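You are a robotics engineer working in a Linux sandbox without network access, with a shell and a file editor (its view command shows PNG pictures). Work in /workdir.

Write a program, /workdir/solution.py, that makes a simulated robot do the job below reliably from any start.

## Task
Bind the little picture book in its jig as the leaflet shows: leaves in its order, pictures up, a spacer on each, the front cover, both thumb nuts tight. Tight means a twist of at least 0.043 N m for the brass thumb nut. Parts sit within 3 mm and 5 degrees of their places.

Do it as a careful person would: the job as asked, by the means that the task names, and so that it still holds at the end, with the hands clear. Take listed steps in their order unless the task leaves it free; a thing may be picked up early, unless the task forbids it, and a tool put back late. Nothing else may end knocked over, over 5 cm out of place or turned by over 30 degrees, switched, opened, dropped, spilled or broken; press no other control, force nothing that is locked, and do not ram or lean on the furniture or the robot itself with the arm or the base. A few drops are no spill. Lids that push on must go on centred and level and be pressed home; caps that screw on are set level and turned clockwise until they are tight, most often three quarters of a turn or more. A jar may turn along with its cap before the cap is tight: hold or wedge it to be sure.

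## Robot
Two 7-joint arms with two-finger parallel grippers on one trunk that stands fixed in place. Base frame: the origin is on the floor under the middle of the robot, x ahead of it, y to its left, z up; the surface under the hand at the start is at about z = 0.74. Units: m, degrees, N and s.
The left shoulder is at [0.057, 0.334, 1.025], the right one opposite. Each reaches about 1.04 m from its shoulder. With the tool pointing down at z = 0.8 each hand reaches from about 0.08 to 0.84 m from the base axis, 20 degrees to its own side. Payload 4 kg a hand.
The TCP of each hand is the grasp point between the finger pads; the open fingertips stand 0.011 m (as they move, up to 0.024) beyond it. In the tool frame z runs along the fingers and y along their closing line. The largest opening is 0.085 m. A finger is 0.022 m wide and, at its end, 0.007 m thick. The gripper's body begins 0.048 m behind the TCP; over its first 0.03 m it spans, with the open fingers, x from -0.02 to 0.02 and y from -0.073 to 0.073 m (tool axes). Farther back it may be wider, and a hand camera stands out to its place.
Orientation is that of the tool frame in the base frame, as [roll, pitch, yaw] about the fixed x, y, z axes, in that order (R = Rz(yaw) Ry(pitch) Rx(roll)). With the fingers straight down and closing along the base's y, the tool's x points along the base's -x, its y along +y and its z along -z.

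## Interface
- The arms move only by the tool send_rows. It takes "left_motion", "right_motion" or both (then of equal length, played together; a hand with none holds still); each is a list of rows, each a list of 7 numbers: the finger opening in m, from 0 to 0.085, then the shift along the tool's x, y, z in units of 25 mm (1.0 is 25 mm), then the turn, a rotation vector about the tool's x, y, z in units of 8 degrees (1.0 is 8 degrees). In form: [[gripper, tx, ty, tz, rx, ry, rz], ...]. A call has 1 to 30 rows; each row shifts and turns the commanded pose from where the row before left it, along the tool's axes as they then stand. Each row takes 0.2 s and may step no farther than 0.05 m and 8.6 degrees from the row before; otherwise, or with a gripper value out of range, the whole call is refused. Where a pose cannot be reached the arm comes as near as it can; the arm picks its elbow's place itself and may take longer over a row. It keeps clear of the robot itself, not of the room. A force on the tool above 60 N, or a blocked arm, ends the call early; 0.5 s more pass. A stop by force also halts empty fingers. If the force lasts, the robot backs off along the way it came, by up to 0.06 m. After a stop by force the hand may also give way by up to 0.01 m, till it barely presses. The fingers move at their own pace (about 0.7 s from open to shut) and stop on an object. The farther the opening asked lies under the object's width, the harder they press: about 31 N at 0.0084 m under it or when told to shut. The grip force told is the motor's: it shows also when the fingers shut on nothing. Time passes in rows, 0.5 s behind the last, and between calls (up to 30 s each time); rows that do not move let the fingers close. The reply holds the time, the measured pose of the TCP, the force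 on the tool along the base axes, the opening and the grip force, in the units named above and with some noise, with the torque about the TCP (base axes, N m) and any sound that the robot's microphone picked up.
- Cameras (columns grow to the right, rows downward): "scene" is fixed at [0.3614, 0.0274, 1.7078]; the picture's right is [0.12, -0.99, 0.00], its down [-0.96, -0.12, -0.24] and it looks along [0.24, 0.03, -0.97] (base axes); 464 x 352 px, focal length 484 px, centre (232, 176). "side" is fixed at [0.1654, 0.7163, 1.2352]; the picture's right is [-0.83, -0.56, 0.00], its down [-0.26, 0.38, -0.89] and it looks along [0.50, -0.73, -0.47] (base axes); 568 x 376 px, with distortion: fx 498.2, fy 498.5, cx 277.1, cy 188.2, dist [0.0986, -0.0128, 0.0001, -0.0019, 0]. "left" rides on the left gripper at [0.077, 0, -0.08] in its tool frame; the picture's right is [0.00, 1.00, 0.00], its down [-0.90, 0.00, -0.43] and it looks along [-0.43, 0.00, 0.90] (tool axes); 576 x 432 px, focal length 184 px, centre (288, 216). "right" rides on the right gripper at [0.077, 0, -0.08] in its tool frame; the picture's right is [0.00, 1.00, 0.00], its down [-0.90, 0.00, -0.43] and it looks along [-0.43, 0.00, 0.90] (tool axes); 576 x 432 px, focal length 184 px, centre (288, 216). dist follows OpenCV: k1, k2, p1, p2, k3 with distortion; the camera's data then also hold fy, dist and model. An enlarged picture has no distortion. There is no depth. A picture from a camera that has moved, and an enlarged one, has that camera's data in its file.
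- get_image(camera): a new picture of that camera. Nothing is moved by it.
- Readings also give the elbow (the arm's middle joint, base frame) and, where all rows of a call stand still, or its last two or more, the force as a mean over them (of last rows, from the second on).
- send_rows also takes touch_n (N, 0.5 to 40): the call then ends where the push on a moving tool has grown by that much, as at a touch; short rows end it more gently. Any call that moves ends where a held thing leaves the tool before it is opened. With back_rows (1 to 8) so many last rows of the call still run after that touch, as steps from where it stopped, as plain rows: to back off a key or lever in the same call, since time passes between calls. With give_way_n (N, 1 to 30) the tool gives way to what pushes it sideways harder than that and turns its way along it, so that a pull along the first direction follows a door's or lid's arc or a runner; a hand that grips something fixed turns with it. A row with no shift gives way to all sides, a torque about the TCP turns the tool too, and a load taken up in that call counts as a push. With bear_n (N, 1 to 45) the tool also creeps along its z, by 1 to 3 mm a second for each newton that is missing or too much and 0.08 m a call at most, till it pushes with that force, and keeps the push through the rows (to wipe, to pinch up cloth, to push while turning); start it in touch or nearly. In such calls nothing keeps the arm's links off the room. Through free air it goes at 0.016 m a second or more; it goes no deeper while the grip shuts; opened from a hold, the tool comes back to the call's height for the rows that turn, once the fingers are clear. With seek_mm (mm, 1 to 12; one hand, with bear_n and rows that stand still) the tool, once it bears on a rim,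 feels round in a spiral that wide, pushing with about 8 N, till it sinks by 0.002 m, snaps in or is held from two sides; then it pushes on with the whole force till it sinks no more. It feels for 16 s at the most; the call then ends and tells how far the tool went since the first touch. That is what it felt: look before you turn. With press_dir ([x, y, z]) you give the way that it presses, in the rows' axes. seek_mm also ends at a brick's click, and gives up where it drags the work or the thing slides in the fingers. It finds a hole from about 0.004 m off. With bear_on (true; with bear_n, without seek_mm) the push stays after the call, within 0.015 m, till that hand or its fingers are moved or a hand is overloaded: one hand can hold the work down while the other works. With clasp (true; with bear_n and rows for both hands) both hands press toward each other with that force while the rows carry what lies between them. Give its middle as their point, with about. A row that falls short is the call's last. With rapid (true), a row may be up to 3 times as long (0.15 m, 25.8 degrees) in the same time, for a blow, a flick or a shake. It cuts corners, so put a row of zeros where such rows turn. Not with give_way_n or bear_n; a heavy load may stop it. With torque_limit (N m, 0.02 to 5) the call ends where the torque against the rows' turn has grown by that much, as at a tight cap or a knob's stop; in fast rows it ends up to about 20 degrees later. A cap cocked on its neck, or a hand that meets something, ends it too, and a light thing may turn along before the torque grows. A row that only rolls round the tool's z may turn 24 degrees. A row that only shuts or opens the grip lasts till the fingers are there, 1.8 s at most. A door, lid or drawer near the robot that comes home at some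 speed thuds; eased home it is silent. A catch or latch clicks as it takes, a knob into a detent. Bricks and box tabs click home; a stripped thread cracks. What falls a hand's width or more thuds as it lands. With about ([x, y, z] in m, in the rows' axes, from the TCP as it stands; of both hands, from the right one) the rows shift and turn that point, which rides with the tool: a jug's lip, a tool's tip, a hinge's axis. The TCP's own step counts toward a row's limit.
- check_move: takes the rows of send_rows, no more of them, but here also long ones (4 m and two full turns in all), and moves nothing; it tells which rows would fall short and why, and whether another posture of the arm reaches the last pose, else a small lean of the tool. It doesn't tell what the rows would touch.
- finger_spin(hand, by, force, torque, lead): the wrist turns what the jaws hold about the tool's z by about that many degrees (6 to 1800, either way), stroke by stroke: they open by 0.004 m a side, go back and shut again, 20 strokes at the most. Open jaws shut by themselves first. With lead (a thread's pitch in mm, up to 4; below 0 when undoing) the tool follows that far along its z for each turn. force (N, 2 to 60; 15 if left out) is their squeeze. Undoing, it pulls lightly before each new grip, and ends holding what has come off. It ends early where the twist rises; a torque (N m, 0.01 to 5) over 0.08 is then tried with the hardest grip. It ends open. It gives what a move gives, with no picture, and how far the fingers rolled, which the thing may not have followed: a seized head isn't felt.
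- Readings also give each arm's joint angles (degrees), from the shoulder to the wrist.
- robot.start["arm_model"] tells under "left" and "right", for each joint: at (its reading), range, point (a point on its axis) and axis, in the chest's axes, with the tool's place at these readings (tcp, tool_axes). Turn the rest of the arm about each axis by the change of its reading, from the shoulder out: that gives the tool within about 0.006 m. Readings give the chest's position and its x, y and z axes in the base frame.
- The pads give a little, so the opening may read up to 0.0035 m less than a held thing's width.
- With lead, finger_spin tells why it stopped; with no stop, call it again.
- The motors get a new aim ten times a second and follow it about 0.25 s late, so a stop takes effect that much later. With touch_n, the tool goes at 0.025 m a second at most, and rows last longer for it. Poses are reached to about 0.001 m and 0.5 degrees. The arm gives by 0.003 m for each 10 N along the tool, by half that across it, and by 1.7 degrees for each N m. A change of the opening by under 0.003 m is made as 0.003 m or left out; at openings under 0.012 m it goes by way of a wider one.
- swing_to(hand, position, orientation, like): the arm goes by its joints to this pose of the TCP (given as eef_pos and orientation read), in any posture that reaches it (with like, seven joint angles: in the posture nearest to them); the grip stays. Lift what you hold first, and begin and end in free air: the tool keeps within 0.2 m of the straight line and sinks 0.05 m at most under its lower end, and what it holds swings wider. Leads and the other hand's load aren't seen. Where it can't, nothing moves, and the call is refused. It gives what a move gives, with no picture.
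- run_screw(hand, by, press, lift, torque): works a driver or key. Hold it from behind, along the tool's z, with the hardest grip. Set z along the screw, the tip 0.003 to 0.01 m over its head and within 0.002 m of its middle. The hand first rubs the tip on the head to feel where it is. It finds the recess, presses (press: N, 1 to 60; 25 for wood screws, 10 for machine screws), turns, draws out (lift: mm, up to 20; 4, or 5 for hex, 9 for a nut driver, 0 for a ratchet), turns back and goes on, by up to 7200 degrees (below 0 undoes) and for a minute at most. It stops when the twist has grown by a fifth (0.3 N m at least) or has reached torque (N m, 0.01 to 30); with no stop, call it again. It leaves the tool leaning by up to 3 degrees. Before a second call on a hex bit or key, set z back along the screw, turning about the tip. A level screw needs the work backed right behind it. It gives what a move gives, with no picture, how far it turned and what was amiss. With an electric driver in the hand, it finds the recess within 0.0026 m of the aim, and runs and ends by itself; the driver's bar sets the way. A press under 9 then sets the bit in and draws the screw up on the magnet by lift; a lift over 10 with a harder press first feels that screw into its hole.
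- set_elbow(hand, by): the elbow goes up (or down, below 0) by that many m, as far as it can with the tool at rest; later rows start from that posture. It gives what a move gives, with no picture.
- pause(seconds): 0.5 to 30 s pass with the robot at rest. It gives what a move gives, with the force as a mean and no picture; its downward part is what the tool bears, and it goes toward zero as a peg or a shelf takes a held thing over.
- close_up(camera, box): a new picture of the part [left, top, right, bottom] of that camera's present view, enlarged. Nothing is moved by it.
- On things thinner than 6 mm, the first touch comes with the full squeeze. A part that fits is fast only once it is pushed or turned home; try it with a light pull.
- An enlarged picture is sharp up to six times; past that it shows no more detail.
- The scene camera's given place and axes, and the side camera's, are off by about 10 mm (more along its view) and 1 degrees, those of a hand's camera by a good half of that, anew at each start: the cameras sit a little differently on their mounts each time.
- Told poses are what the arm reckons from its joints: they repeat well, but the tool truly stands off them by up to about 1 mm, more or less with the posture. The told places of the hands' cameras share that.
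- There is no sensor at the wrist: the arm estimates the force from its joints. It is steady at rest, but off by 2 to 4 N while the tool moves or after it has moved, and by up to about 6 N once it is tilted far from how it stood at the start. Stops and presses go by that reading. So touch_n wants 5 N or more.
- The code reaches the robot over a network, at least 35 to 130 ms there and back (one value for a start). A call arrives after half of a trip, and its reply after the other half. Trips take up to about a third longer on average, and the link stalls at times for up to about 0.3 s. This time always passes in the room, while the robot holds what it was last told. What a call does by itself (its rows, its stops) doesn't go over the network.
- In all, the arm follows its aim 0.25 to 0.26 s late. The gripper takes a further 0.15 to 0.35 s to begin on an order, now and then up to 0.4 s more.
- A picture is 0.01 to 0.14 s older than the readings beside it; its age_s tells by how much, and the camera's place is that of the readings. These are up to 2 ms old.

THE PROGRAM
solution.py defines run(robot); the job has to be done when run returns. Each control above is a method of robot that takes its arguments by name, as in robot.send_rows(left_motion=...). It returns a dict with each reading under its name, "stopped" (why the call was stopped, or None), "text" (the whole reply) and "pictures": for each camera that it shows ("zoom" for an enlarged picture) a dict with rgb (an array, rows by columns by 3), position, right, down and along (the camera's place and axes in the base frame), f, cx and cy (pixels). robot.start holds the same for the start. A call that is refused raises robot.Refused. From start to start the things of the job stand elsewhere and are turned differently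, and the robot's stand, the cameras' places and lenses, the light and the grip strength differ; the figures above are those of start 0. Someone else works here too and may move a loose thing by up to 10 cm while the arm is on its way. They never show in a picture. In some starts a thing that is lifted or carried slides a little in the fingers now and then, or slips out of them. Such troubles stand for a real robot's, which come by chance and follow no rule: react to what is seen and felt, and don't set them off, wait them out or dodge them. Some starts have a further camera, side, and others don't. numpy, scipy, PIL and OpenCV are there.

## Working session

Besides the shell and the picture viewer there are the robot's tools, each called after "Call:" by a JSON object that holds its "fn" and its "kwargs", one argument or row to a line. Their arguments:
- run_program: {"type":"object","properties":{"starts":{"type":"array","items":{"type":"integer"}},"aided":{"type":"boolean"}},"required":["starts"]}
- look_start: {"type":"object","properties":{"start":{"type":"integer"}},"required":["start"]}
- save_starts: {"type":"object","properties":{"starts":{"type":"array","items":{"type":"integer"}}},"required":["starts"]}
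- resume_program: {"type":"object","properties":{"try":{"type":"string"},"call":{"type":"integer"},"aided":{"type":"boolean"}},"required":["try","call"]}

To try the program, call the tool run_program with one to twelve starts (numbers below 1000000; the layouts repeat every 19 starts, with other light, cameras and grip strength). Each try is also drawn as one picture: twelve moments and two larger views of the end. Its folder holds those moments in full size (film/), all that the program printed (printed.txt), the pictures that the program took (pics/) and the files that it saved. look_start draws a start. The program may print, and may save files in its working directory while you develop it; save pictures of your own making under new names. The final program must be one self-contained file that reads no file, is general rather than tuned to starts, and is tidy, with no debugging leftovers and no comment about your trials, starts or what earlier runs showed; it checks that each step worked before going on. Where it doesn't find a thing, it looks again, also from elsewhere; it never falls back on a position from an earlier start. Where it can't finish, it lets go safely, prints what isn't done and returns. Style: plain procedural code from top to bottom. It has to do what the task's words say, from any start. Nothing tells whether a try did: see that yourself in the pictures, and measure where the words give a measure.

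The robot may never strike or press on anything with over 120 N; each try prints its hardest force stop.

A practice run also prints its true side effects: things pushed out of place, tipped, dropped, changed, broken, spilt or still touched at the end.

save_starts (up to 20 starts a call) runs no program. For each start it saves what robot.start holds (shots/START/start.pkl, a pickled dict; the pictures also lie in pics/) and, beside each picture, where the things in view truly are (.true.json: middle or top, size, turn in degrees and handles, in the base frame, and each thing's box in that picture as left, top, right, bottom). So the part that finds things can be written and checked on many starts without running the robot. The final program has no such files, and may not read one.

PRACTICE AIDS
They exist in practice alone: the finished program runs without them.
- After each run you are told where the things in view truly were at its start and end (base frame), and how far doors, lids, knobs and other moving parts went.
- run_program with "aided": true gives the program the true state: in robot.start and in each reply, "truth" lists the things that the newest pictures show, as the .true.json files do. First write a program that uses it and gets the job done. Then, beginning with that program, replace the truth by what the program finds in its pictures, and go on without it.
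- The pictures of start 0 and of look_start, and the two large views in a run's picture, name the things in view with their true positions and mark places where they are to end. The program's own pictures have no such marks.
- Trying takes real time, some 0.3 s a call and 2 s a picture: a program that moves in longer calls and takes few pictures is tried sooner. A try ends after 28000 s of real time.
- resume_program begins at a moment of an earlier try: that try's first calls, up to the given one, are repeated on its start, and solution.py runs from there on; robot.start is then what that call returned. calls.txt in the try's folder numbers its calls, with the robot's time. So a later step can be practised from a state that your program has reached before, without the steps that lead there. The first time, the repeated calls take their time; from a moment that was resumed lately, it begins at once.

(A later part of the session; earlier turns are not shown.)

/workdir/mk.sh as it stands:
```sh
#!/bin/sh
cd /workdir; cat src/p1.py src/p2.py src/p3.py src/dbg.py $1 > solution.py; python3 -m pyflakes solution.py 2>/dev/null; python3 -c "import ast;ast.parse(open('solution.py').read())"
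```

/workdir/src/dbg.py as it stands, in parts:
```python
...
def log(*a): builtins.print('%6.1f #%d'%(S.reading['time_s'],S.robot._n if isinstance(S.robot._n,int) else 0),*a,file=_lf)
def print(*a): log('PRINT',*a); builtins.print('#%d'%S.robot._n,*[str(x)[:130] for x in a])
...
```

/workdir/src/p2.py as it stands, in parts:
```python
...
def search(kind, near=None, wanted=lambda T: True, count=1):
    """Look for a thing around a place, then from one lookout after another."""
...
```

```bash
cd /workdir && cp solution.py /workdir/solution_dbg_033.py && python3 stats.py runs/033_start* 2>&1 | cut -c1-260; awk '/STEP yellow/{f=1} /STEP spacer 15.5/{f=0} f' runs/033_start20/log.txt | grep -v "spot\|  mv . 1 " | cut -c1-190 | head -90
```

```text
runs/033_start20
   measure_jig/jig 0.78 pick_flat/leaf 0.96 in_hand/leaf 0.93 in_stack/leaf 0.00 pick_flat/spacer 1.00 in_hand/spacer 0.98 in_stack/spacer 0.98 examine/leaf 0.96 pick_flat/cover 0.93 in_hand/cover 0.90 in_stack/cover 0.87 fit_cover/cover 1.00 pick_nut/nut 1.00
   []
   | ('left', -50, 0 | ('left', -50, 0 5.17 4.93 s720.0 3.50 s720.0 1.81 s626.0 0.73 s2.0 | ('left', -50, 0 | ('left', -50, 0 4.71 5.01 s720.0 3.18 s720.0 1.66 s611.0 0.31 s2.0
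runs/033_start25
   measure_jig/jig 0.97 pick_flat/leaf 1.00 in_hand/leaf 0.97 in_stack/leaf 0.94 pick_flat/spacer 1.00 in_hand/spacer 0.99 in_stack/spacer 0.84 examine/spacer 0.84 pick_flat/cover 0.95 in_hand/cover 0.95 in_stack/cover 0.99 fit_cover/cover 0.97 pick_nut/nut 0.
   []
   | ('left', -50, 0 | ('left', -50, 0 4.58 4.60 s720.0 3.00 s720.0 2.09 s610.0 0.32 s2.0 | ('left', -50, 0 None | ('left', -50, 0 | ('left', -50, 0 4.16 4.51 s720.0 2.51 s720.0 1.17 s611.0 -0.39 s2.0
runs/033_start26
   measure_jig/jig 0.98 pick_flat/leaf 1.00 in_hand/leaf 0.91 in_stack/leaf 0.93 pick_flat/spacer 0.99 in_hand/spacer 0.98 in_stack/spacer 0.97 pick_flat/cover 0.95 in_hand/cover 0.96 in_stack/cover 0.95 fit_cover/cover 0.97 pick_nut/nut 0.97 in_hand/nut 0.87 
   []
   | ('right', 50, 0 | ('right', 50, 0 4.90 5.18 s720.0 4.45 s720.0 2.33 s616.0 1.20 s2.0 | ('right', 50, 0 | ('right', 50, 0 5.07 5.30 s720.0 3.54 s720.0 1.80 s616.0 0.18 s2.0
runs/033_start30
   measure_jig/jig 0.98 pick_flat/leaf 1.00 in_hand/leaf 0.82 in_stack/leaf 0.97 pick_flat/spacer 1.00 in_hand/spacer 0.95 in_stack/spacer 0.95 pick_flat/cover 0.99 in_hand/cover 0.86 in_stack/cover 0.94 fit_cover/cover 0.95 pick_nut/nut 1.00 in_hand/nut 0.71 
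   []
   | ('left', -50, 0 | ('left', -50, 0 4.92 4.92 s720.0 3.34 s720.0 1.74 s617.0 0.21 s3.0 | ('left', -50, 0 | ('left', -50, 0 4.85 4.83 s720.0 3.13 s720.0 1.58 s633.0 0.75 s1.0
runs/033_start31
   measure_jig/jig 0.96 pick_flat/leaf 0.99 in_hand/leaf 0.96 in_stack/leaf 0.98 pick_flat/spacer 0.90 in_hand/spacer 0.98 in_stack/spacer 0.94 examine/spacer 0.77 pick_flat/cover 0.99 in_hand/cover 0.99 in_stack/cover 0.89 fit_cover/cover 1.00 pick_nut/nut 1.
   []
   | ('right', 50, 0 | ('right', 50, 0 5.23 5.29 s720.0 3.51 s720.0 1.99 s616.0 0.45 s2.0 | ('right', 50, 0 | ('right', 50, 0 3.13 3.70 s720.0 3.34 s720.0 1.72 s616.0 0.17 s2.0
runs/033_start37
   measure_jig/jig 0.81 pick_flat/leaf 0.99 in_hand/leaf 0.84 in_stack/leaf 0.93 pick_flat/spacer 0.99 in_hand/spacer 0.96 in_stack/spacer 0.96 pick_flat/cover 0.94 in_hand/cover 0.51 in_stack/cover 0.97 examine/cover 0.95 fit_cover/cover 0.97 pick_nut/nut 1.0
   []
   | ('left', -50, 0 | ('left', -50, 0 5.07 4.97 s720.0 3.46 s720.0 2.15 s611.0 0.83 s22.0 | ('left', -50, 0 | ('left', -50, 0 4.66 5.16 s720.0 3.09 s720.0 1.54 s636.0 -0.02 s2.0
runs/033_start39
   measure_jig/jig 0.99 pick_flat/leaf 0.95 in_hand/leaf 0.82 in_stack/leaf 0.97 pick_flat/spacer 1.00 in_hand/spacer 0.97 in_stack/spacer 0.99 pick_flat/cover 0.92 in_hand/cover 0.80 in_stack/cover 0.85 fit_cover/cover 0.95 pick_nut/nut 0.99 in_hand/nut 0.67 
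   []
   | ('left', -50, 0 | ('left', -50, 0 4.79 4.75 s720.0 3.17 s720.0 1.88 s601.0 0.38 s1.0 | ('left', -50, 0 | ('left', -50, 0 4.31 4.45 s720.0 2.79 s720.0 1.61 s611.0 -0.25 s2.0
runs/033_start40
   measure_jig/jig 0.76 pick_flat/leaf 1.00 in_hand/leaf 0.89 in_stack/leaf 0.93 pick_flat/spacer 0.99 in_hand/spacer 0.98 in_stack/spacer 0.92 pick_flat/cover 0.95 in_hand/cover 0.95 in_stack/cover 0.94 fit_cover/cover 1.00 pick_nut/nut 0.97 in_hand/nut 0.79 
   []
   | ('right', 30, 9 | ('left', -50, 0 5.44 5.31 s720.0 4.56 s720.0 2.66 s617.0 1.16 s17.0 | ('left', -50, 0 None | ('left', -50, 0 | ('left', -50, 0 4.70 5.23 s720.0 3.84 s720.0 1.60 s626.0 0.04 s2.0
 271.0 #242 STEP yellow 13.5
 271.0 #242 PLAN yellow (-24, 0, 0) left (-24.0 -0.0 17.3|180.0 0.0 180.0) True
 274.6 #243   mv l 13 (553.5 313.2 825.3|-179.9 -0.5 7.6) err [ 0.08  0.92 -0.43] F [2.4, -3.3, 0.2] w 0.0636 0.1  
 275.5 #245 fit112 pick_flat yellow q 1.00 n 336 (528.1 307.6 753.2|0.0 0.2 -172.3) d (1.9 1.2 0.3|-0.1 -0.1 0.1)
 277.6 #247   mv l 3 (551.6 311.2 783.9|179.9 -0.4 7.5) err [-0.11  0.34 -0.72] F [1.9, 0.1, 1.9] w 0.0636 0.0  
 279.2 #248   mv l 5 (551.9 311.0 771.2|179.9 -0.4 7.5) err [ 0.03  0.45 -0.07] F [1.6, -0.7, 2.3] w 0.0636 0.0 {'touch_n': 6} 
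 280.9 #249   mv l 2 (551.9 311.0 771.3|179.9 -0.4 7.5) err [0.03 0.4  0.04] F [1.6, -0.7, 2.5] w 0.0559 18.4  
 282.1 #250   mv l 3 (551.8 310.7 791.6|179.9 -0.4 7.6) err [-0.07  0.06  0.33] F [1.9, -0.1, -0.7] w 0.0559 17.9  
 282.1 #251 fit113 in_hand yellow q 0.98 n 299 (527.8 306.8 773.8|0.4 0.2 -172.1) d (0.5 0.2 0.8|0.3 -0.1 0.1)
 283.2 #252   mv l 2 (552.1 310.3 825.8|179.9 -0.4 7.6) err [ 0.23 -0.34  0.09] F [0.7, -1.8, -2.3] w 0.0559 18.4  
 284.5 #253   mv l 13 (566.0 260.1 824.9|-179.9 -0.2 -17.2) err [-44.   148.35  -0.85] F [-0.8, -1.4, 1.4] w 0.0514 0.0  stopped in row 4 (left hand): the held thing left the tool; the comma
 284.5 #253 PRINT Setback: the left hand was stopped: stopped in row 4 (left hand): the held thing left the tool; the commanded pose is now the measured one
 284.5 #253 STATE e253
 286.4 #254   mv l 6 (555.3 113.6 877.7|-179.8 -0.1 -23.9) err [ 0.04 -0.3   0.29] F [-0.2, 1.2, 0.3] w 0.0851 0.1  
 287.2 #256 fit114 measure_jig jig q 1.00 n 238 (610.4 136.2 761.3|0.0 0.0 89.9) d (-0.1 -0.3 0.0|0.0 0.0 -0.0)
 289.0 #259 fit115 in_stack yellow q 0.00 n 0 (610.4 136.2 774.8|0.0 0.0 89.9) d (0.0 0.0 0.0|0.0 0.0 0.0) jig: (0.0 0.0 13.5|0.0 0.0 0.0)
 291.0 #260   mv l 6 (528.0 262.7 899.4|179.9 -0.1 -8.9) err [-0.13 -0.11 -0.6 ] F [1.3, 0.1, 1.7] w 0.0851 0.2  
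 291.8 #262 wide262
 294.0 #265   mv l 2 (523.5 291.9 863.5|-179.9 0.0 -5.6) err [ 0.9  -0.05 -0.23] F [2.7, -2.7, 0.3] w 0.0851 0.2  
 294.8 #267 fit120 examine yellow q 0.98 n 331 (535.1 286.5 752.2|-10.2 -0.9 180.0) d (0.2 0.3 0.0|-0.1 0.0 0.0)
 296.2 #268   mv l 3 (529.0 352.2 864.3|179.7 0.2 -5.2) err [0.81 0.51 0.57] F [0.0, -3.6, 0.0] w 0.0851 0.1  
 297.0 #270 fit121 examine yellow q 0.97 n 656 (535.0 286.4 752.7|-10.3 -1.1 -180.0) d (0.1 -0.0 0.5|-0.2 -0.2 0.0)
 298.8 #271   mv l 5 (517.0 232.3 863.7|179.9 0.2 -5.2) err [-0.02  0.09 -0.03] F [2.0, 1.6, 1.2] w 0.0851 0.1  
 299.6 #273 fit122 examine yellow q 0.98 n 994 (535.1 286.5 752.9|-10.3 -1.1 180.0) d (-0.1 -0.1 0.2|0.0 -0.1 -0.0)
 299.6 #273 PLAN yellow (-24, 0, 0) left (-24.0 -0.0 17.3|180.0 0.0 180.0) True
 301.3 #274   mv l 3 (559.4 283.6 828.1|-169.9 1.1 0.0) err [-0.04  0.15 -0.05] F [1.3, -0.5, 2.6] w 0.0633 0.0  
 302.1 #276 fit123 pick_flat yellow q 0.96 n 322 (535.0 286.8 752.6|-10.3 -1.2 180.0) d (0.1 -0.2 -0.3|-0.1 -0.0 -0.0)
 304.2 #278   mv l 3 (559.6 280.6 783.1|-169.5 1.1 -0.1) err [ 0.   -0.52  0.22] F [0.2, 0.0, 2.2] w 0.0633 0.1  
 305.8 #279   mv l 5 (559.9 282.0 777.2|-169.7 1.1 -0.1) err [ 0.58 -2.1   8.28] F [-0.2, 0.0, 2.7] w 0.0633 0.0 {'touch_n': 6} stopped in row 5 (left hand): the force on the tool changed by
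 306.6 #280 PRINT Setback: the fingers cannot get down beside the yellow leaf
 306.6 #280 STATE e280
 307.7 #281   mv l 2 (559.9 281.9 777.3|-169.6 1.1 -0.1) err [ 0.   -0.09 -0.81] F [-0.4, -0.6, 1.5] w 0.0633 0.1  
 309.5 #282   mv l 6 (559.7 281.8 833.4|-169.6 1.0 -0.1) err [-0.2  -0.18  0.25] F [2.1, 1.6, 0.6] w 0.0633 0.0  
 311.5 #283   mv l 7 (555.1 114.0 877.2|-179.7 0.0 -24.0) err [-0.48  0.22 -0.23] F [3.1, -1.4, 0.5] w 0.0851 0.1  
 312.3 #285 fit124 measure_jig jig q 1.00 n 238 (610.3 136.4 761.4|0.0 0.0 89.9) d (0.1 0.1 0.2|0.0 0.0 -0.0)
 314.1 #288 fit125 in_stack yellow q 0.00 n 0 (610.3 136.4 774.9|0.0 0.0 89.9) d (0.0 0.0 0.0|0.0 0.0 -0.0) jig: (0.0 0.0 13.5|0.0 0.0 -0.0)
 316.4 #289   mv l 7 (522.3 291.7 900.2|180.0 -0.1 -5.3) err [-0.1  -0.05  0.2 ] F [-0.1, -0.6, 1.2] w 0.0851 0.1  
 317.2 #291 wide291
 319.6 #294   mv l 2 (522.2 291.3 863.1|-179.9 0.0 -5.4) err [-0.28 -0.13 -0.65] F [2.1, 0.1, 0.7] w 0.0851 0.2  
 320.4 #296 fit130 examine yellow q 0.97 n 330 (535.2 285.7 752.3|-10.1 -0.9 -179.9) d (-0.0 0.3 0.1|0.0 -0.0 -0.0)
 321.8 #297   mv l 3 (528.3 350.9 863.2|179.9 -0.1 -5.3) err [ 0.17 -0.27 -0.55] F [1.7, -2.4, 0.4] w 0.0851 0.0  
 322.6 #299 fit131 examine yellow q 0.97 n 654 (535.2 285.7 752.4|-10.2 -1.1 -179.9) d (-0.0 0.0 0.1|-0.0 -0.2 0.0)
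 324.5 #300   mv l 5 (516.9 231.6 863.8|-179.9 -0.1 -5.4) err [ 0.08 -0.1   0.05] F [-0.3, 0.5, 1.1] w 0.0851 0.0  
 325.3 #302 fit132 examine yellow q 0.97 n 990 (535.3 285.8 752.6|-10.1 -1.2 -179.9) d (-0.1 -0.1 0.1|0.1 -0.1 -0.0)
 325.3 #302 PLAN yellow (-47, 0, 0) left (-47.0 -0.0 17.3|180.0 0.0 180.0) False
 327.2 #303   mv l 4 (582.7 282.7 827.9|-169.9 1.4 0.1) err [ 0.03 -0.14 -0.23] F [0.6, -0.8, -0.6] w 0.0633 0.1  
 328.1 #305 fit133 pick_flat yellow q 1.00 n 333 (534.7 286.1 752.3|-10.0 -1.1 -179.9) d (0.6 -0.3 -0.4|0.1 0.1 -0.0)
 330.2 #307   mv l 3 (582.9 280.6 781.7|-169.9 1.4 0.1) err [ 0.63 -0.14 -0.48] F [-0.8, -3.1, 2.6] w 0.0633 0.0  
 331.9 #308   mv l 5 (582.0 282.6 769.8|-170.0 1.3 0.0) err [ 0.56 -0.71  0.96] F [-0.4, 0.8, 4.9] w 0.0636 0.1 {'touch_n': 6} 
 333.5 #309   mv l 2 (582.7 281.7 771.0|-170.2 1.1 -0.1) err [ 1.2  -1.54  2.07] F [0.9, -0.6, 5.3] w 0.0559 17.9  
 334.7 #310   mv l 3 (581.9 283.1 789.1|-170.3 1.1 0.0) err [ 0.28  0.01 -0.04] F [0.6, 0.8, -2.2] w 0.0559 17.6  
 334.7 #311 fit134 in_hand yellow q 0.99 n 289 (535.7 285.8 769.9|-9.7 -1.0 -179.5) d (-1.0 0.4 0.6|0.2 -0.1 0.3)
 336.1 #312   mv l 2 (582.0 283.0 827.8|-170.1 1.2 0.0) err [ 0.36 -0.09 -0.29] F [2.8, 0.2, -0.7] w 0.0514 0.0  stopped in row 2 (left hand): the held thing left the tool; the commanded pos
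 336.1 #312 PRINT Setback: the left hand was stopped: stopped in row 2 (left hand): the held thing left the tool; the commanded pose is now the measured one
 336.1 #312 STATE e312
 338.1 #313   mv l 7 (555.2 113.6 878.5|-179.8 0.0 -24.0) err [-0.31 -0.32  0.9 ] F [0.5, 1.6, 2.0] w 0.0851 0.1  
 338.9 #315 fit135 measure_jig jig q 1.00 n 238 (610.5 136.4 761.6|0.0 0.0 89.9) d (0.1 -0.1 0.2|0.0 0.0 -0.0)
 340.6 #318 fit136 in_stack yellow q 0.00 n 0 (610.5 136.4 775.1|0.0 0.0 89.9) d (0.0 0.0 0.0|0.0 0.0 0.0) jig: (0.0 0.0 13.5|0.0 0.0 0.0)
 343.1 #319   mv l 7 (522.7 291.7 899.4|179.9 0.1 -5.3) err [ 0.47  0.09 -0.6 ] F [0.9, -1.8, -0.7] w 0.0851 0.1  
 343.9 #321 wide321
 346.1 #324   mv l 2 (524.2 293.2 863.6|179.9 0.1 -5.4) err [ 0.23 -0.19 -0.37] F [0.8, -0.2, 0.4] w 0.0851 0.0  
 346.9 #326 fit141 examine yellow q 0.97 n 329 (536.4 288.3 752.6|-10.7 -0.9 179.9) d (0.3 0.2 0.1|0.0 -0.0 -0.0)
 348.3 #327   mv l 3 (530.0 353.2 863.5|179.8 0.0 -5.4) err [ 0.64  0.05 -0.47] F [0.5, -2.6, 0.7] w 0.0851 0.0  
 349.1 #329 fit142 examine yellow q 0.96 n 648 (536.4 288.3 752.5|-10.6 -1.1 179.9) d (0.0 -0.0 -0.1|0.1 -0.2 -0.0)
 350.9 #330   mv l 5 (519.1 233.6 863.7|-179.9 -0.0 -4.9) err [ 0.51 -0.04 -0.27] F [1.1, -1.4, 0.1] w 0.0851 0.0  
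 351.7 #332 fit143 examine yellow q 0.97 n 991 (536.4 288.3 752.6|-10.6 -1.1 179.9) d (0.0 -0.1 0.1|0.0 -0.0 -0.0)
 351.7 #332 PLAN yellow (-24, 0, 0) left (-24.0 -0.0 17.3|180.0 0.0 180.0) True
 353.2 #333   mv l 3 (561.9 283.6 828.2|-169.4 1.2 -0.3) err [ 1.21 -1.51 -0.01] F [0.1, -2.4, 1.8] w 0.0633 0.1  
 354.0 #335 fit144 pick_flat yellow q 0.96 n 323 (536.4 288.5 752.8|-10.8 -1.1 179.9) d (-0.0 -0.2 0.1|-0.2 0.0 -0.0)
 356.2 #337   mv l 3 (561.0 283.0 782.9|-169.2 1.1 -0.3) err [ 0.03  0.42 -0.12] F [1.0, -1.7, 1.6] w 0.0633 0.0  
 357.8 #338   mv l 5 (561.6 282.7 777.1|-169.3 1.1 -0.3) err [ 0.92 -2.13  7.71] F [0.4, -1.5, 2.5] w 0.0633 0.1 {'touch_n': 6} stopped in row 5 (left hand): the force on the tool changed by
 358.7 #339 PRINT Setback: the fingers cannot get down beside the yellow leaf
 358.7 #339 STATE e339
 359.7 #340   mv l 2 (561.2 283.9 778.1|-169.2 1.1 -0.3) err [-0.35  1.08  0.  ] F [0.9, -2.1, -0.3] w 0.0633 0.1  
 361.5 #341   mv l 6 (560.6 283.5 833.2|-169.2 1.1 -0.3) err [-0.91  0.57 -0.02] F [1.5, -1.8, 1.2] w 0.0633 0.0  
 363.7 #342   mv l 7 (555.8 114.2 877.7|-179.9 0.3 -23.7) err [ 0.19  0.24 -0.1 ] F [-0.6, 0.4, 1.4] w 0.0851 0.0  
 364.5 #344 fit145 measure_jig jig q 1.00 n 238 (610.5 136.4 761.5|0.0 0.0 89.9) d (-0.0 -0.0 -0.2|0.0 0.0 0.0)
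 366.3 #347 fit146 in_stack yellow q 0.00 n 0 (610.5 136.4 775.0|0.0 0.0 89.9) d (0.0 0.0 0.0|0.0 0.0 0.0) jig: (0.0 0.0 13.5|0.0 0.0 0.0)
 368.4 #348   mv l 7 (522.7 293.7 900.3|179.7 -0.1 -5.2) err [-0.94  0.47  0.3 ] F [-0.3, -3.1, -0.1] w 0.0851 0.0  
 369.2 #350 wide350
 371.6 #353   mv l 2 (523.7 293.6 863.6|179.9 0.0 -5.3) err [-0.15  0.43 -0.43] F [0.5, -1.3, 3.2] w 0.0851 0.1  
 372.4 #355 fit151 examine yellow q 0.99 n 335 (536.4 288.1 752.7|-10.7 -0.9 -180.0) d (0.2 0.1 0.1|0.0 -0.0 0.0)
 373.7 #356   mv l 3 (528.7 353.3 863.6|179.7 0.0 -5.3) err [-0.57  0.38 -0.43] F [1.8, -3.7, 1.9] w 0.0851 0.1  
 374.5 #358 fit152 examine yellow q 0.97 n 657 (536.4 288.1 752.6|-10.7 -1.0 -180.0) d (-0.1 0.0 -0.0|-0.0 -0.1 0.0)
 376.6 #359   mv l 5 (518.3 233.9 863.3|-179.9 0.0 -4.8) err [-0.13  0.49 -0.73] F [1.2, -1.6, 1.8] w 0.0851 0.1  
 377.4 #361 fit153 examine yellow q 0.98 n 994 (536.4 288.2 752.9|-10.8 -1.1 180.0) d (0.1 -0.2 0.3|-0.0 -0.1 -0.0)
 377.4 #361 PLAN yellow (-47, 0, 0) left (-47.0 -0.0 17.3|180.0 0.0 180.0) False
 379.8 #362   mv l 4 (583.8 285.2 828.8|-169.2 1.0 0.1) err [0.1  0.25 0.57] F [-0.9, -0.8, 1.8] w 0.0633 0.0  
 380.6 #364 fit154 pick_flat yellow q 1.00 n 333 (535.7 288.5 752.7|-10.5 -1.1 180.0) d (0.6 -0.3 -0.3|0.2 0.0 -0.0)
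 382.8 #366   mv l 3 (583.1 282.8 783.1|-169.2 1.0 0.1) err [-0.2   0.05  0.56] F [1.0, -0.1, 2.0] w 0.0633 0.1  
```

```bash
cd /workdir && ./mk.sh src/drop.py
```

```text
(no output)
```

Call:
{"fn": "run_program", "kwargs": {
  "starts": [27,28,32,33,35,36],
  "aided": true
}}

```text
start 27: the program ran to its end; ended at 771 s after 699 calls; force stops 0; side effects: none; picture: runs/034_start27/film.png
truly, at the start (base frame, m): blue picture leaf middle [0.582, 0.134, 0.756], turned -11.0 degrees; card spacer middle [0.482, 0.05, 0.755], turned -104.0 degrees; pink picture leaf middle [0.606, -0.253, 0.756], turned 7.0 degrees; card spacer middle [0.471, 0.008, 0.755], turned -104.0 degrees; green picture leaf middle [0.612, 0.292, 0.756], turned -11.0 degrees; card spacer middle [0.461, -0.035, 0.755], turned -104.0 degrees; yellow picture leaf middle [0.597, 0.213, 0.756], turned -11.0 degrees; card spacer middle [0.45, -0.078, 0.755], turned -104.0 degrees; front cover middle [0.596, -0.173, 0.756], turned 7.0 degrees; brass thumb nut middle [0.49, -0.18, 0.746], turned 89.0 degrees; brass thumb nut middle [0.5, -0.244, 0.746], turned 118.0 degrees; long leaf rest middle [0.597, 0.213, 0.747], turned -101.0 degrees; back cover middle [0.61, -0.01, 0.775], turned -90.0 degrees; spacer rest middle [0.466, -0.014, 0.747], turned -104.0 degrees; binding jig middle [0.61, -0.01, 0.751], turned -90.0 degrees; binding leaflet middle [0.779, -0.01, 0.873], turned -90.0 degrees
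truly, at the end (base frame, m): blue picture leaf middle [0.61, -0.01, 0.764], turned -90.0 degrees; card spacer middle [0.483, 0.034, 0.751], turned -76.0 degrees; pink picture leaf middle [0.606, -0.253, 0.756], turned 7.0 degrees; card spacer middle [0.61, 0.037, 0.777], turned -88.0 degrees; green picture leaf middle [0.612, 0.292, 0.756], turned -11.0 degrees; card spacer middle [0.457, -0.034, 0.755], turned -102.0 degrees; yellow picture leaf middle [0.597, 0.213, 0.756], turned -11.0 degrees; card spacer middle [0.448, -0.077, 0.755], turned -102.0 degrees; front cover middle [0.596, -0.173, 0.756], turned 7.0 degrees; brass thumb nut middle [0.49, -0.18, 0.746], turned 89.0 degrees; brass thumb nut middle [0.5, -0.244, 0.746], turned 118.0 degrees; blue pen barrel middle [0.468, -0.423, 0.794], turned -90.0 degrees; red pen refill middle [0.468, -0.469, 0.806], turned -90.0 degrees; red pen barrel middle [0.51, -0.423, 0.794], turned -90.0 degrees; black pen refill middle [0.51, -0.469, 0.806], turned -90.0 degrees; blue tape gun middle [0.429, 0.489, 0.769], turned 10.0 degrees
#128 Setback: the left hand was stopped: the held thing left the tool (harness)
#167 Setback: the left hand was stopped: stopped in row 11 (left hand): the held thing left the tool; the commanded pose is now the mea
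#278 Setback: the left hand was stopped: the held thing left the tool (harness)
#318 Setback: the fingers missed the spacer
#359 Setback: the fingers missed the spacer
#400 Setback: the fingers cannot get down beside the spacer
#436 Setback: the spacer is not where it was
#476 Setback: the fingers cannot get down beside the spacer
#515 Setback: the fingers cannot get down beside the spacer
#554 Setback: the fingers cannot get down beside the spacer
#593 Setback: the fingers missed the spacer
#630 Setback: the fingers cannot get down beside the spacer
#698 Not finished: the leaves and spacers, the front cover, the thumb nuts (the spacer could not be put in its place).

start 28: the program ran to its end; ended at 1477 s after 1229 calls; force stops 0; side effects: none; picture: runs/034_start28/film.png
truly, at the start (base frame, m): blue picture leaf middle [0.499, 0.136, 0.756], turned 3.0 degrees; card spacer middle [0.488, 0.062, 0.755], turned -89.0 degrees; pink picture leaf middle [0.593, -0.268, 0.756], turned 0.0 degrees; card spacer middle [0.489, 0.018, 0.755], turned -89.0 degrees; green picture leaf middle [0.492, 0.296, 0.756], turned 3.0 degrees; card spacer middle [0.49, -0.026, 0.755], turned -89.0 degrees; yellow picture leaf middle [0.495, 0.216, 0.756], turned 3.0 degrees; card spacer middle [0.491, -0.07, 0.755], turned -89.0 degrees; front cover middle [0.593, -0.188, 0.756], turned 0.0 degrees; brass thumb nut middle [0.465, -0.15, 0.746], turned 108.0 degrees; brass thumb nut middle [0.433, -0.083, 0.746], turned 139.0 degrees; long leaf rest middle [0.495, 0.216, 0.747], turned -87.0 degrees; spacer rest middle [0.49, -0.004, 0.747], turned -89.0 degrees; back cover middle [0.61, -0.01, 0.775], turned -90.0 degrees; binding jig middle [0.61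, -0.01, 0.751], turned -90.0 degrees; short leaf rest middle [0.593, -0.228, 0.747], turned -90.0 degrees
truly, at the end (base frame, m): blue picture leaf middle [0.61, -0.01, 0.764], turned -89.0 degrees; card spacer middle [0.488, 0.079, 0.745], turned -89.0 degrees; pink picture leaf middle [0.611, -0.009, 0.769], turned -90.0 degrees; card spacer middle [0.61, 0.037, 0.77], turned -90.0 degrees; green picture leaf middle [0.611, -0.01, 0.773], turned -89.0 degrees; card spacer middle [0.61, 0.038, 0.765], turned -90.0 degrees; yellow picture leaf middle [0.497, 0.221, 0.756], turned 2.0 degrees; card spacer middle [0.526, -0.044, 0.749], turned -85.0 degrees; front cover middle [0.594, -0.186, 0.756], turned -1.0 degrees; brass thumb nut middle [0.465, -0.15, 0.746], turned 108.0 degrees; brass thumb nut middle [0.433, -0.083, 0.746], turned 139.0 degrees; blue pen barrel middle [0.468, -0.423, 0.794], turned -90.0 degrees; red pen refill middle [0.468, -0.469, 0.806], turned -90.0 degrees; red pen barrel middle [0.51, -0.423, 0.794], turned -90.0 degrees; black pen refill middle [0.51, -0.469, 0.806], turned -90.0 degrees; blue tape gun middle [0.429, 0.489, 0.769], turned 10.0 degrees
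#126 Setback: the left hand was stopped: the held thing left the tool (harness)
#160 Setback: the fingers missed the blue leaf
#195 Setback: the fingers cannot get down beside the blue leaf
#223 Setback: the blue leaf is out of reach
#249 Setback: the blue leaf is out of reach
#284 Setback: the fingers missed the blue leaf
#321 Setback: the fingers missed the blue leaf
#361 Setback: the left hand was stopped: stopped in row 1 (left hand): the held thing left the tool; the commanded pose is now the meas
#414 Setback: the spacer is not where it was
#465 Setback: the left hand was stopped: the held thing left the tool (harness)
#529 Setback: the right hand was stopped: the held thing left the tool (harness)
#576 Setback: the spacer is not where it was
#621 Setback: the left hand was stopped: the held thing left the tool (harness)
#656 Setback: the fingers cannot get down beside the spacer
#737 Setback: the left hand was stopped: the held thing left the tool (harness)
#788 Setback: the spacer is not where it was
#837 Setback: the left hand was stopped: the held thing left the tool (harness)
#892 Setback: the right hand falls short of its aim
#932 Setback: the fingers missed the spacer
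#970 Setback: the fingers cannot get down beside the spacer
#1008 Setback: the fingers cannot get down beside the spacer
#1039 Setback: the spacer is not where it was
#1077 Setback: the fingers cannot get down beside the spacer
#1115 Setback: the fingers cannot get down beside the spacer
#1153 Setback: the fingers cannot get down beside the spacer
#1191 Setback: the fingers cannot get down beside the spacer
#1226 Setback: the fingers cannot get down beside the spacer
#1228 Not finished: the leaves and spacers, the front cover, the thumb nuts (the spacer could not be put in its place).

start 32: the program ran to its end; ended at 1724 s after 1339 calls; force stops 0; side effects: none; picture: runs/034_start32/film.png
truly, at the start (base frame, m): blue picture leaf middle [0.544, 0.184, 0.756], turned -2.0 degrees; card spacer middle [0.478, 0.117, 0.755], turned -89.0 degrees; pink picture leaf middle [0.592, -0.177, 0.756], turned -2.0 degrees; card spacer middle [0.478, 0.073, 0.755], turned -89.0 degrees; green picture leaf middle [0.55, 0.344, 0.756], turned -2.0 degrees; card spacer middle [0.479, 0.029, 0.755], turned -89.0 degrees; yellow picture leaf middle [0.547, 0.264, 0.756], turned -2.0 degrees; card spacer middle [0.48, -0.015, 0.755], turned -89.0 degrees; front cover middle [0.595, -0.097, 0.756], turned -2.0 degrees; brass thumb nut middle [0.471, -0.085, 0.746], turned 101.0 degrees; brass thumb nut middle [0.435, -0.102, 0.746], turned -16.0 degrees; long leaf rest middle [0.547, 0.264, 0.747], turned -92.0 degrees; short leaf rest middle [0.594, -0.137, 0.747], turned -92.0 degrees; spacer rest middle [0.479, 0.051, 0.747], turned -89.0 degrees; back cover middle [0.61, 0.04, 0.775], turned -90.0 degrees; binding jig middle [0.61, 0.04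, 0.751], turned -90.0 degrees
truly, at the end (base frame, m): blue picture leaf middle [0.611, 0.041, 0.764], turned -90.0 degrees; card spacer middle [0.611, 0.088, 0.778], turned -90.0 degrees; pink picture leaf middle [0.612, 0.041, 0.769], turned -89.0 degrees; card spacer middle [0.611, 0.088, 0.774], turned -89.0 degrees; green picture leaf middle [0.612, 0.041, 0.773], turned -89.0 degrees; card spacer middle [0.611, 0.088, 0.769], turned -90.0 degrees; yellow picture leaf middle [0.612, 0.041, 0.777], turned -90.0 degrees; card spacer middle [0.611, 0.088, 0.765], turned -90.0 degrees; front cover middle [0.611, 0.041, 0.782], turned -90.0 degrees; brass thumb nut middle [0.591, 0.088, 0.79], turned -171.0 degrees; brass thumb nut middle [0.631, 0.088, 0.79], turned 34.0 degrees; red pen refill middle [0.468, -0.419, 0.806], turned -90.0 degrees; blue pen barrel middle [0.468, -0.373, 0.794], turned -90.0 degrees; black pen refill middle [0.51, -0.419, 0.806], turned -90.0 degrees; red pen barrel middle [0.51, -0.373, 0.794], turned -90.0 degrees; green pen refill middle [0.552, -0.419, 0.806], turned -90.0 degrees
#126 Setback: the left hand was stopped: the held thing left the tool (harness)
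#163 Setback: the fingers missed the blue leaf
#244 Setback: the left hand was stopped: the held thing left the tool (harness)
#276 Setback: the fingers cannot get down beside the spacer
#310 Setback: the fingers cannot get down beside the spacer
#344 Setback: the fingers cannot get down beside the spacer
#423 Setback: the right hand was stopped: the held thing left the tool (harness)
#460 Setback: the right hand was stopped: stopped in row 10 (right hand): the held thing left the tool; the commanded pose is now the m
#507 Setback: the spacer is not where it was
#541 Setback: the fingers cannot get down beside the spacer
#576 Setback: the fingers cannot get down beside the spacer
#614 Setback: the fingers cannot get down beside the spacer
#675 Setback: the left hand was stopped: the held thing left the tool (harness)
#729 Setback: the left hand was stopped: the held thing left the tool (harness)
#786 Setback: the left hand was stopped: the held thing left the tool (harness)
#808 Setback: the spacer is out of reach
#881 Setback: the left hand was stopped: the held thing left the tool (harness)
#936 Setback: the left hand was stopped: the held thing left the tool (harness)
#964 Setback: the fingers cannot get down beside the spacer
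#1037 Setback: the left hand was stopped: the held thing left the tool (harness)
#1069 Setback: the fingers cannot get down beside the front cover
#1338 The book is bound and both thumb nuts are tight.

start 33: the program ran to its end; ended at 865 s after 698 calls; force stops 0; side effects: none; picture: runs/034_start33/film.png
truly, at the start (base frame, m): blue picture leaf middle [0.517, 0.133, 0.756], turned 0.0 degrees; card spacer middle [0.491, 0.06, 0.755], turned -81.0 degrees; pink picture leaf middle [0.603, -0.228, 0.756], turned 13.0 degrees; card spacer middle [0.498, 0.016, 0.755], turned -81.0 degrees; green picture leaf middle [0.518, 0.293, 0.756], turned 0.0 degrees; card spacer middle [0.505, -0.027, 0.755], turned -81.0 degrees; yellow picture leaf middle [0.517, 0.213, 0.756], turned 0.0 degrees; card spacer middle [0.512, -0.07, 0.755], turned -81.0 degrees; front cover middle [0.585, -0.15, 0.756], turned 13.0 degrees; brass thumb nut middle [0.46, -0.163, 0.746], turned 86.0 degrees; brass thumb nut middle [0.501, -0.257, 0.746], turned -15.0 degrees; long leaf rest middle [0.517, 0.213, 0.747], turned -90.0 degrees; blue pen barrel middle [0.468, -0.423, 0.794], turned -90.0 degrees; short leaf rest middle [0.594, -0.189, 0.747], turned -77.0 degrees; red pen barrel middle [0.51, -0.423, 0.794], turned -90.0 degrees; spacer rest middle [0.501, -0.005, 0.747], turned -81.0 degrees
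truly, at the end (base frame, m): blue picture leaf middle [0.613, -0.01, 0.764], turned -88.0 degrees; card spacer middle [0.483, 0.063, 0.755], turned -80.0 degrees; pink picture leaf middle [0.603, -0.228, 0.756], turned 13.0 degrees; card spacer middle [0.503, 0.006, 0.752], turned -52.0 degrees; green picture leaf middle [0.518, 0.293, 0.756], turned 0.0 degrees; card spacer middle [0.537, -0.003, 0.748], turned -81.0 degrees; yellow picture leaf middle [0.517, 0.213, 0.756], turned 0.0 degrees; card spacer middle [0.507, -0.067, 0.755], turned -80.0 degrees; front cover middle [0.585, -0.15, 0.756], turned 13.0 degrees; brass thumb nut middle [0.46, -0.163, 0.746], turned 86.0 degrees; brass thumb nut middle [0.501, -0.257, 0.746], turned -15.0 degrees; blue pen barrel middle [0.468, -0.423, 0.794], turned -90.0 degrees; red pen refill middle [0.468, -0.469, 0.806], turned -90.0 degrees; red pen barrel middle [0.51, -0.423, 0.794], turned -90.0 degrees; black pen refill middle [0.51, -0.469, 0.806], turned -90.0 degrees; blue tape gun middle [0.429, 0.489, 0.769], turned 10.0 degrees
#126 Setback: the left hand was stopped: the held thing left the tool (harness)
#231 Setback: the left hand was stopped: the held thing left the tool (harness)
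#274 Setback: the left hand falls short of its aim
#317 Setback: the fingers cannot get down beside the spacer
#357 Setback: the fingers cannot get down beside the spacer
#393 Setback: the spacer is not where it was
#435 Setback: the left hand falls short of its aim
#478 Setback: the fingers cannot get down beside the spacer
#520 Setback: the fingers cannot get down beside the spacer
#561 Setback: the spacer is not where it was
#606 Setback: the left hand falls short of its aim
#651 Setback: the fingers cannot get down beside the spacer
#695 Setback: the fingers cannot get down beside the spacer
#697 Not finished: the leaves and spacers, the front cover, the thumb nuts (the spacer could not be put in its place).

start 35: the program ran to its end; ended at 1512 s after 1395 calls; force stops 0; side effects: none; picture: runs/034_start35/film.png
truly, at the start (base frame, m): blue picture leaf middle [0.548, 0.125, 0.756], turned 1.0 degrees; card spacer middle [0.455, 0.055, 0.755], turned -73.0 degrees; pink picture leaf middle [0.599, -0.25, 0.756], turned -7.0 degrees; card spacer middle [0.467, 0.013, 0.755], turned -73.0 degrees; green picture leaf middle [0.546, 0.285, 0.756], turned 1.0 degrees; card spacer middle [0.48, -0.029, 0.755], turned -73.0 degrees; yellow picture leaf middle [0.547, 0.205, 0.756], turned 1.0 degrees; card spacer middle [0.493, -0.072, 0.755], turned -73.0 degrees; front cover middle [0.608, -0.17, 0.756], turned -7.0 degrees; brass thumb nut middle [0.522, -0.173, 0.746], turned 75.0 degrees; brass thumb nut middle [0.473, -0.234, 0.746], turned 110.0 degrees; long leaf rest middle [0.547, 0.205, 0.747], turned -89.0 degrees; spacer rest middle [0.474, -0.008, 0.747], turned -73.0 degrees; back cover middle [0.61, -0.01, 0.775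], turned -90.0 degrees; binding jig middle [0.61, -0.01, 0.751], turned -90.0 degrees; blue tape gun middle [0.429, 0.489, 0.769], turned 10.0 degrees
truly, at the end (base frame, m): blue picture leaf middle [0.61, -0.01, 0.764], turned -89.0 degrees; card spacer middle [0.61, 0.037, 0.779], turned -90.0 degrees; pink picture leaf middle [0.609, -0.01, 0.769], turned -90.0 degrees; card spacer middle [0.61, 0.037, 0.774], turned -90.0 degrees; green picture leaf middle [0.61, -0.01, 0.773], turned -90.0 degrees; card spacer middle [0.61, 0.038, 0.765], turned -90.0 degrees; yellow picture leaf middle [0.609, -0.01, 0.778], turned -90.0 degrees; card spacer middle [0.611, 0.037, 0.77], turned 90.0 degrees; front cover middle [0.604, -0.172, 0.756], turned -9.0 degrees; brass thumb nut middle [0.522, -0.173, 0.746], turned 75.0 degrees; brass thumb nut middle [0.473, -0.234, 0.746], turned 110.0 degrees; blue pen barrel middle [0.468, -0.423, 0.794], turned -90.0 degrees; red pen refill middle [0.468, -0.469, 0.806], turned -90.0 degrees; red pen barrel middle [0.51, -0.423, 0.794], turned -90.0 degrees; black pen refill middle [0.51, -0.469, 0.806], turned -90.0 degrees; blue tape gun middle [0.429, 0.489, 0.769], turned 10.0 degrees
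#123 Setback: the left hand was stopped: stopped in row 3 (left hand): the held thing left the tool; the commanded pose is now the meas
#164 Setback: the left hand was stopped: the held thing left the tool (harness)
#225 Setback: the left hand was stopped: the held thing left the tool (harness)
#258 Setback: the spacer is out of reach
#343 Setback: the right hand was stopped: the held thing left the tool (harness)
#370 Setback: the fingers cannot get down beside the pink leaf
#446 Setback: the left hand was stopped: the held thing left the tool (harness)
#486 Setback: the fingers missed the spacer
#529 Setback: the fingers missed the spacer
#565 Setback: the fingers cannot get down beside the spacer
#608 Setback: the right hand was stopped: stopped in row 2 (right hand): the held thing left the tool; the commanded pose is now the me
#679 Setback: the left hand was stopped: the held thing left the tool (harness)
#740 Setback: the left hand was stopped: the held thing left the tool (harness)
#776 Setback: the fingers cannot get down beside the spacer
#856 Setback: the left hand was stopped: the held thing left the tool (harness)
#964 Setback: the left hand was stopped: the held thing left the tool (harness)
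#996 Setback: the fingers cannot get down beside the spacer
#1066 Setback: the front cover is not where it was
#1095 Setback: the fingers cannot get down beside the front cover
#1130 Setback: the fingers missed the front cover
#1159 Setback: the fingers cannot get down beside the front cover
#1188 Setback: the fingers cannot get down beside the front cover
#1221 Setback: the fingers cannot get down beside the front cover
#1256 Setback: the fingers missed the front cover
#1285 Setback: the fingers cannot get down beside the front cover
#1314 Setback: the fingers cannot get down beside the front cover
#1343 Setback: the fingers cannot get down beside the front cover
#1394 Setback: the right hand was stopped: stopped in row 2 (right hand): the held thing left the tool; the commanded pose is now the me
#1394 Not finished: the front cover, the thumb nuts (the front cover could not be put in its place).

start 36: the program ran to its end; ended at 732 s after 657 calls; force stops 0; side effects: none; picture: runs/034_start36/film.png
truly, at the start (base frame, m): blue picture leaf middle [0.56, 0.132, 0.756], turned -13.0 degrees; card spacer middle [0.515, 0.054, 0.755], turned -104.0 degrees; pink picture leaf middle [0.597, -0.224, 0.756], turned -5.0 degrees; card spacer middle [0.505, 0.012, 0.755], turned -104.0 degrees; green picture leaf middle [0.597, 0.287, 0.756], turned -13.0 degrees; card spacer middle [0.494, -0.031, 0.755], turned -104.0 degrees; yellow picture leaf middle [0.578, 0.209, 0.756], turned -13.0 degrees; card spacer middle [0.483, -0.074, 0.755], turned -104.0 degrees; front cover middle [0.604, -0.145, 0.756], turned -5.0 degrees; brass thumb nut middle [0.492, -0.168, 0.746], turned -136.0 degrees; brass thumb nut middle [0.441, -0.186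, 0.746], turned -136.0 degrees; blue pen barrel middle [0.468, -0.423, 0.794], turned -90.0 degrees; red pen barrel middle [0.51, -0.423, 0.794], turned -90.0 degrees; purple pen barrel middle [0.552, -0.423, 0.794], turned -90.0 degrees; long leaf rest middle [0.578, 0.209, 0.747], turned -103.0 degrees; black pen barrel middle [0.594, -0.423, 0.794], turned -90.0 degrees
truly, at the end (base frame, m): blue picture leaf middle [0.557, 0.135, 0.756], turned -13.0 degrees; card spacer middle [0.515, 0.054, 0.755], turned -104.0 degrees; pink picture leaf middle [0.597, -0.224, 0.756], turned -5.0 degrees; card spacer middle [0.505, 0.012, 0.755], turned -104.0 degrees; green picture leaf middle [0.597, 0.287, 0.756], turned -13.0 degrees; card spacer middle [0.494, -0.031, 0.755], turned -104.0 degrees; yellow picture leaf middle [0.579, 0.209, 0.756], turned -13.0 degrees; card spacer middle [0.483, -0.074, 0.755], turned -104.0 degrees; front cover middle [0.604, -0.145, 0.756], turned -5.0 degrees; brass thumb nut middle [0.492, -0.168, 0.746], turned -136.0 degrees; brass thumb nut middle [0.441, -0.186, 0.746], turned -136.0 degrees; blue pen barrel middle [0.468, -0.423, 0.794], turned -90.0 degrees; red pen refill middle [0.468, -0.469, 0.806], turned -90.0 degrees; red pen barrel middle [0.51, -0.423, 0.794], turned -90.0 degrees; black pen refill middle [0.51, -0.469, 0.806], turned -90.0 degrees; blue tape gun middle [0.429, 0.489, 0.769], turned 10.0 degrees
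#126 Setback: the left hand was stopped: the held thing left the tool (harness)
#159 Setback: the fingers cannot get down beside the blue leaf
#194 Setback: the fingers cannot get down beside the blue leaf
#229 Setback: the left hand falls short of its aim
#266 Setback: the blue leaf cannot be made out in the fingers
#357 Setback: the blue leaf has turned too far in the fingers
#430 Setback: the blue leaf has turned too far in the fingers
#475 Setback: the left hand falls short of its aim
#519 Setback: the left hand falls short of its aim
#563 Setback: the left hand falls short of its aim
#607 Setback: the left hand falls short of its aim
#651 Setback: the left hand falls short of its aim
#656 Not finished: the leaves and spacers, the front cover, the thumb nuts (the blue leaf could not be put in its place).
```

```bash
cd /workdir && cat > rec.py <<'EOF'
import sys,re
for d in sys.argv[1:]:
    print('==',d); last=None
    for l in open(d+'/log.txt'):
        if ' examine ' in l: last=re.sub(r' d \(.*','',l.strip()); continue
        if 'PLAN' in l and last: print('   ',' '.join(last.split()[1:3]+last.split()[5:7]+last.split()[9:]),re.search(r'PLAN \w+ (\(.*?\)) (\w)',l).groups() if 'nut' not in l else '',end=' '); last=None; continue
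        if 'PRINT' in l: print('->',l.split('PRINT')[1].strip().replace('Setback: ','')[:42])
        if 'STEP' in l: print('\n'+' '.join(l.split()[1:]),end=' ')
EOF
python3 rec.py runs/034_start27 runs/034_start33 runs/034_start36 | cut -c1-170
```

```text
== runs/034_start27

#113 STEP blue 0.0 -> the left hand was stopped: the held thing 
    #154 fit088 q 0.95 (531.7 109.1 749.2|-19.1 0.1 171.3) ('(-24, 0, 0)', 'l') -> the left hand was stopped: stopped in row 
    #239 fit161 q 0.93 (578.4 56.5 801.5|0.2 -21.7 120.7) ('(-24, 0, 0)', 'r') 
#262 STEP spacer 2.0 -> the left hand was stopped: the held thing 
    #309 fit189 q 0.86 (505.1 15.8 745.4|10.9 0.7 77.0) ('(0, 0, 0)', 'l') -> the fingers missed the spacer
    #351 fit209 q 0.80 (504.8 15.7 745.1|11.4 0.7 77.3) ('(0, 0, 90)', 'l') -> the fingers missed the spacer
    #393 fit229 q 0.76 (503.5 15.9 745.3|10.6 0.7 73.9) ('(0, 14, 90)', 'l') -> the fingers cannot get down beside the spa
    #433 fit249 q 0.75 (503.5 16.1 745.1|10.6 1.0 74.5) ('(0, -14, 90)', 'l') -> the spacer is not where it was
    #469 fit269 q 0.75 (503.3 16.3 745.0|10.8 1.0 74.5) ('(0, 0, 0)', 'l') -> the fingers cannot get down beside the spa
    #508 fit287 q 0.74 (503.4 16.0 745.2|11.0 0.6 74.4) ('(0, 0, 90)', 'l') -> the fingers cannot get down beside the spa
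    #547 fit303 q 0.71 (513.0 11.7 744.4|8.7 -0.7 73.2) ('(0, 14, 90)', 'l') -> the fingers cannot get down beside the spa
    #584 fit317 q 0.77 (517.0 9.3 743.5|6.7 2.8 72.7) ('(0, -14, 90)', 'l') -> the fingers missed the spacer
    #623 fit331 q 0.75 (516.7 8.8 743.6|6.7 3.1 72.8) ('(0, 0, 0)', 'l') -> the fingers cannot get down beside the spa
    #661 fit345 q 0.69 (516.8 8.8 743.3|6.5 0.8 72.5) ('(0, 0, 90)', 'l') -> Not finished: the leaves and spacers, the 
== runs/034_start33

#111 STEP blue 0.0 -> the left hand was stopped: the held thing 
    #193 fit146 q 0.96 (571.9 59.6 804.7|0.2 -23.9 113.2) ('(-24, 0, 0)', 'r') 
#216 STEP spacer 2.0 -> the left hand was stopped: the held thing 
    #265 fit174 q 0.86 (531.4 -3.7 745.4|10.7 -0.4 102.5) ('(0, 0, 0)', 'l') -> the left hand falls short of its aim
    #310 fit194 q 0.85 (531.5 -3.6 745.6|10.6 -0.8 102.4) ('(0, 0, 90)', 'r') -> the fingers cannot get down beside the spa
    #350 fit214 q 0.81 (529.9 -3.6 745.1|10.5 -0.7 102.6) ('(0, 14, 90)', 'r') -> the fingers cannot get down beside the spa
    #390 fit234 q 0.78 (530.5 -3.2 745.3|10.8 -0.8 102.4) ('(0, -14, 90)', 'r') -> the spacer is not where it was
    #426 fit254 q 0.77 (530.6 -3.2 745.4|10.7 -0.4 102.6) ('(0, 0, 0)', 'l') -> the left hand falls short of its aim
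    #471 fit274 q 0.77 (530.6 -3.2 745.3|10.4 -1.0 102.5) ('(0, 0, 90)', 'r') -> the fingers cannot get down beside the spa
    #511 fit294 q 0.65 (534.5 -4.3 747.8|10.9 15.3 105.0) ('(0, 14, 90)', 'l') -> the fingers cannot get down beside the spa
    #556 fit314 q 0.66 (534.2 -2.7 747.5|10.2 16.6 103.0) ('(0, -14, 90)', 'l') -> the spacer is not where it was
    #597 fit334 q 0.68 (534.2 -2.8 747.6|10.3 16.9 103.1) ('(0, 0, 0)', 'l') -> the left hand falls short of its aim
    #642 fit354 q 0.66 (534.3 -2.7 747.9|10.5 16.9 103.1) ('(0, 0, 90)', 'l') -> the fingers cannot get down beside the spa
    #687 fit374 q 0.70 (536.5 -2.7 747.3|14.6 0.0 98.8) ('(0, 14, 90)', 'r') -> the fingers cannot get down beside the spa
-> Not finished: the leaves and spacers, the 
== runs/034_start36

#111 STEP blue 0.0 -> the left hand was stopped: the held thing 
    #152 fit084 q 0.97 (538.8 103.3 752.0|10.0 6.1 149.1) ('(-24, 0, 0)', 'l') -> the fingers cannot get down beside the blu
    #187 fit094 q 0.96 (538.7 103.2 752.2|10.3 6.2 149.2) ('(-47, 0, 0)', 'l') -> the fingers cannot get down beside the blu
    #222 fit104 q 0.98 (538.7 103.1 752.1|10.2 6.2 149.2) ('(-70, 0, 0)', 'l') -> the left hand falls short of its aim
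    #257 fit114 q 0.97 (536.0 96.2 757.6|24.3 1.1 161.9) ('(-92, 0, 0)', 'l') -> the blue leaf cannot be made out in the fi
    #298 fit126 q 0.94 (515.2 144.3 754.2|0.1 0.2 166.8) ('(-24, 0, 0)', 'l') -> the blue leaf has turned too far in the fi
    #389 fit155 q 0.95 (513.8 144.5 753.9|-0.3 0.1 166.9) ('(-24, 0, 0)', 'l') -> the blue leaf has turned too far in the fi
    #462 fit178 q 0.95 (512.5 144.0 753.9|-0.1 0.1 167.0) ('(-24, 0, 0)', 'l') -> the left hand falls short of its aim
    #506 fit189 q 0.95 (511.8 145.0 754.1|-0.2 0.1 167.1) ('(-24, 0, 0)', 'l') -> the left hand falls short of its aim
    #550 fit200 q 0.95 (511.8 143.9 754.1|0.1 0.1 167.3) ('(-24, 0, 0)', 'l') -> the left hand falls short of its aim
    #594 fit211 q 0.95 (511.6 144.3 753.8|-0.2 0.1 167.4) ('(-24, 0, 0)', 'l') -> the left hand falls short of its aim
    #638 fit222 q 0.94 (511.4 145.1 753.8|-0.1 0.1 167.2) ('(-24, 0, 0)', 'l') -> the left hand falls short of its aim
-> Not finished: the leaves and spacers, the 
```

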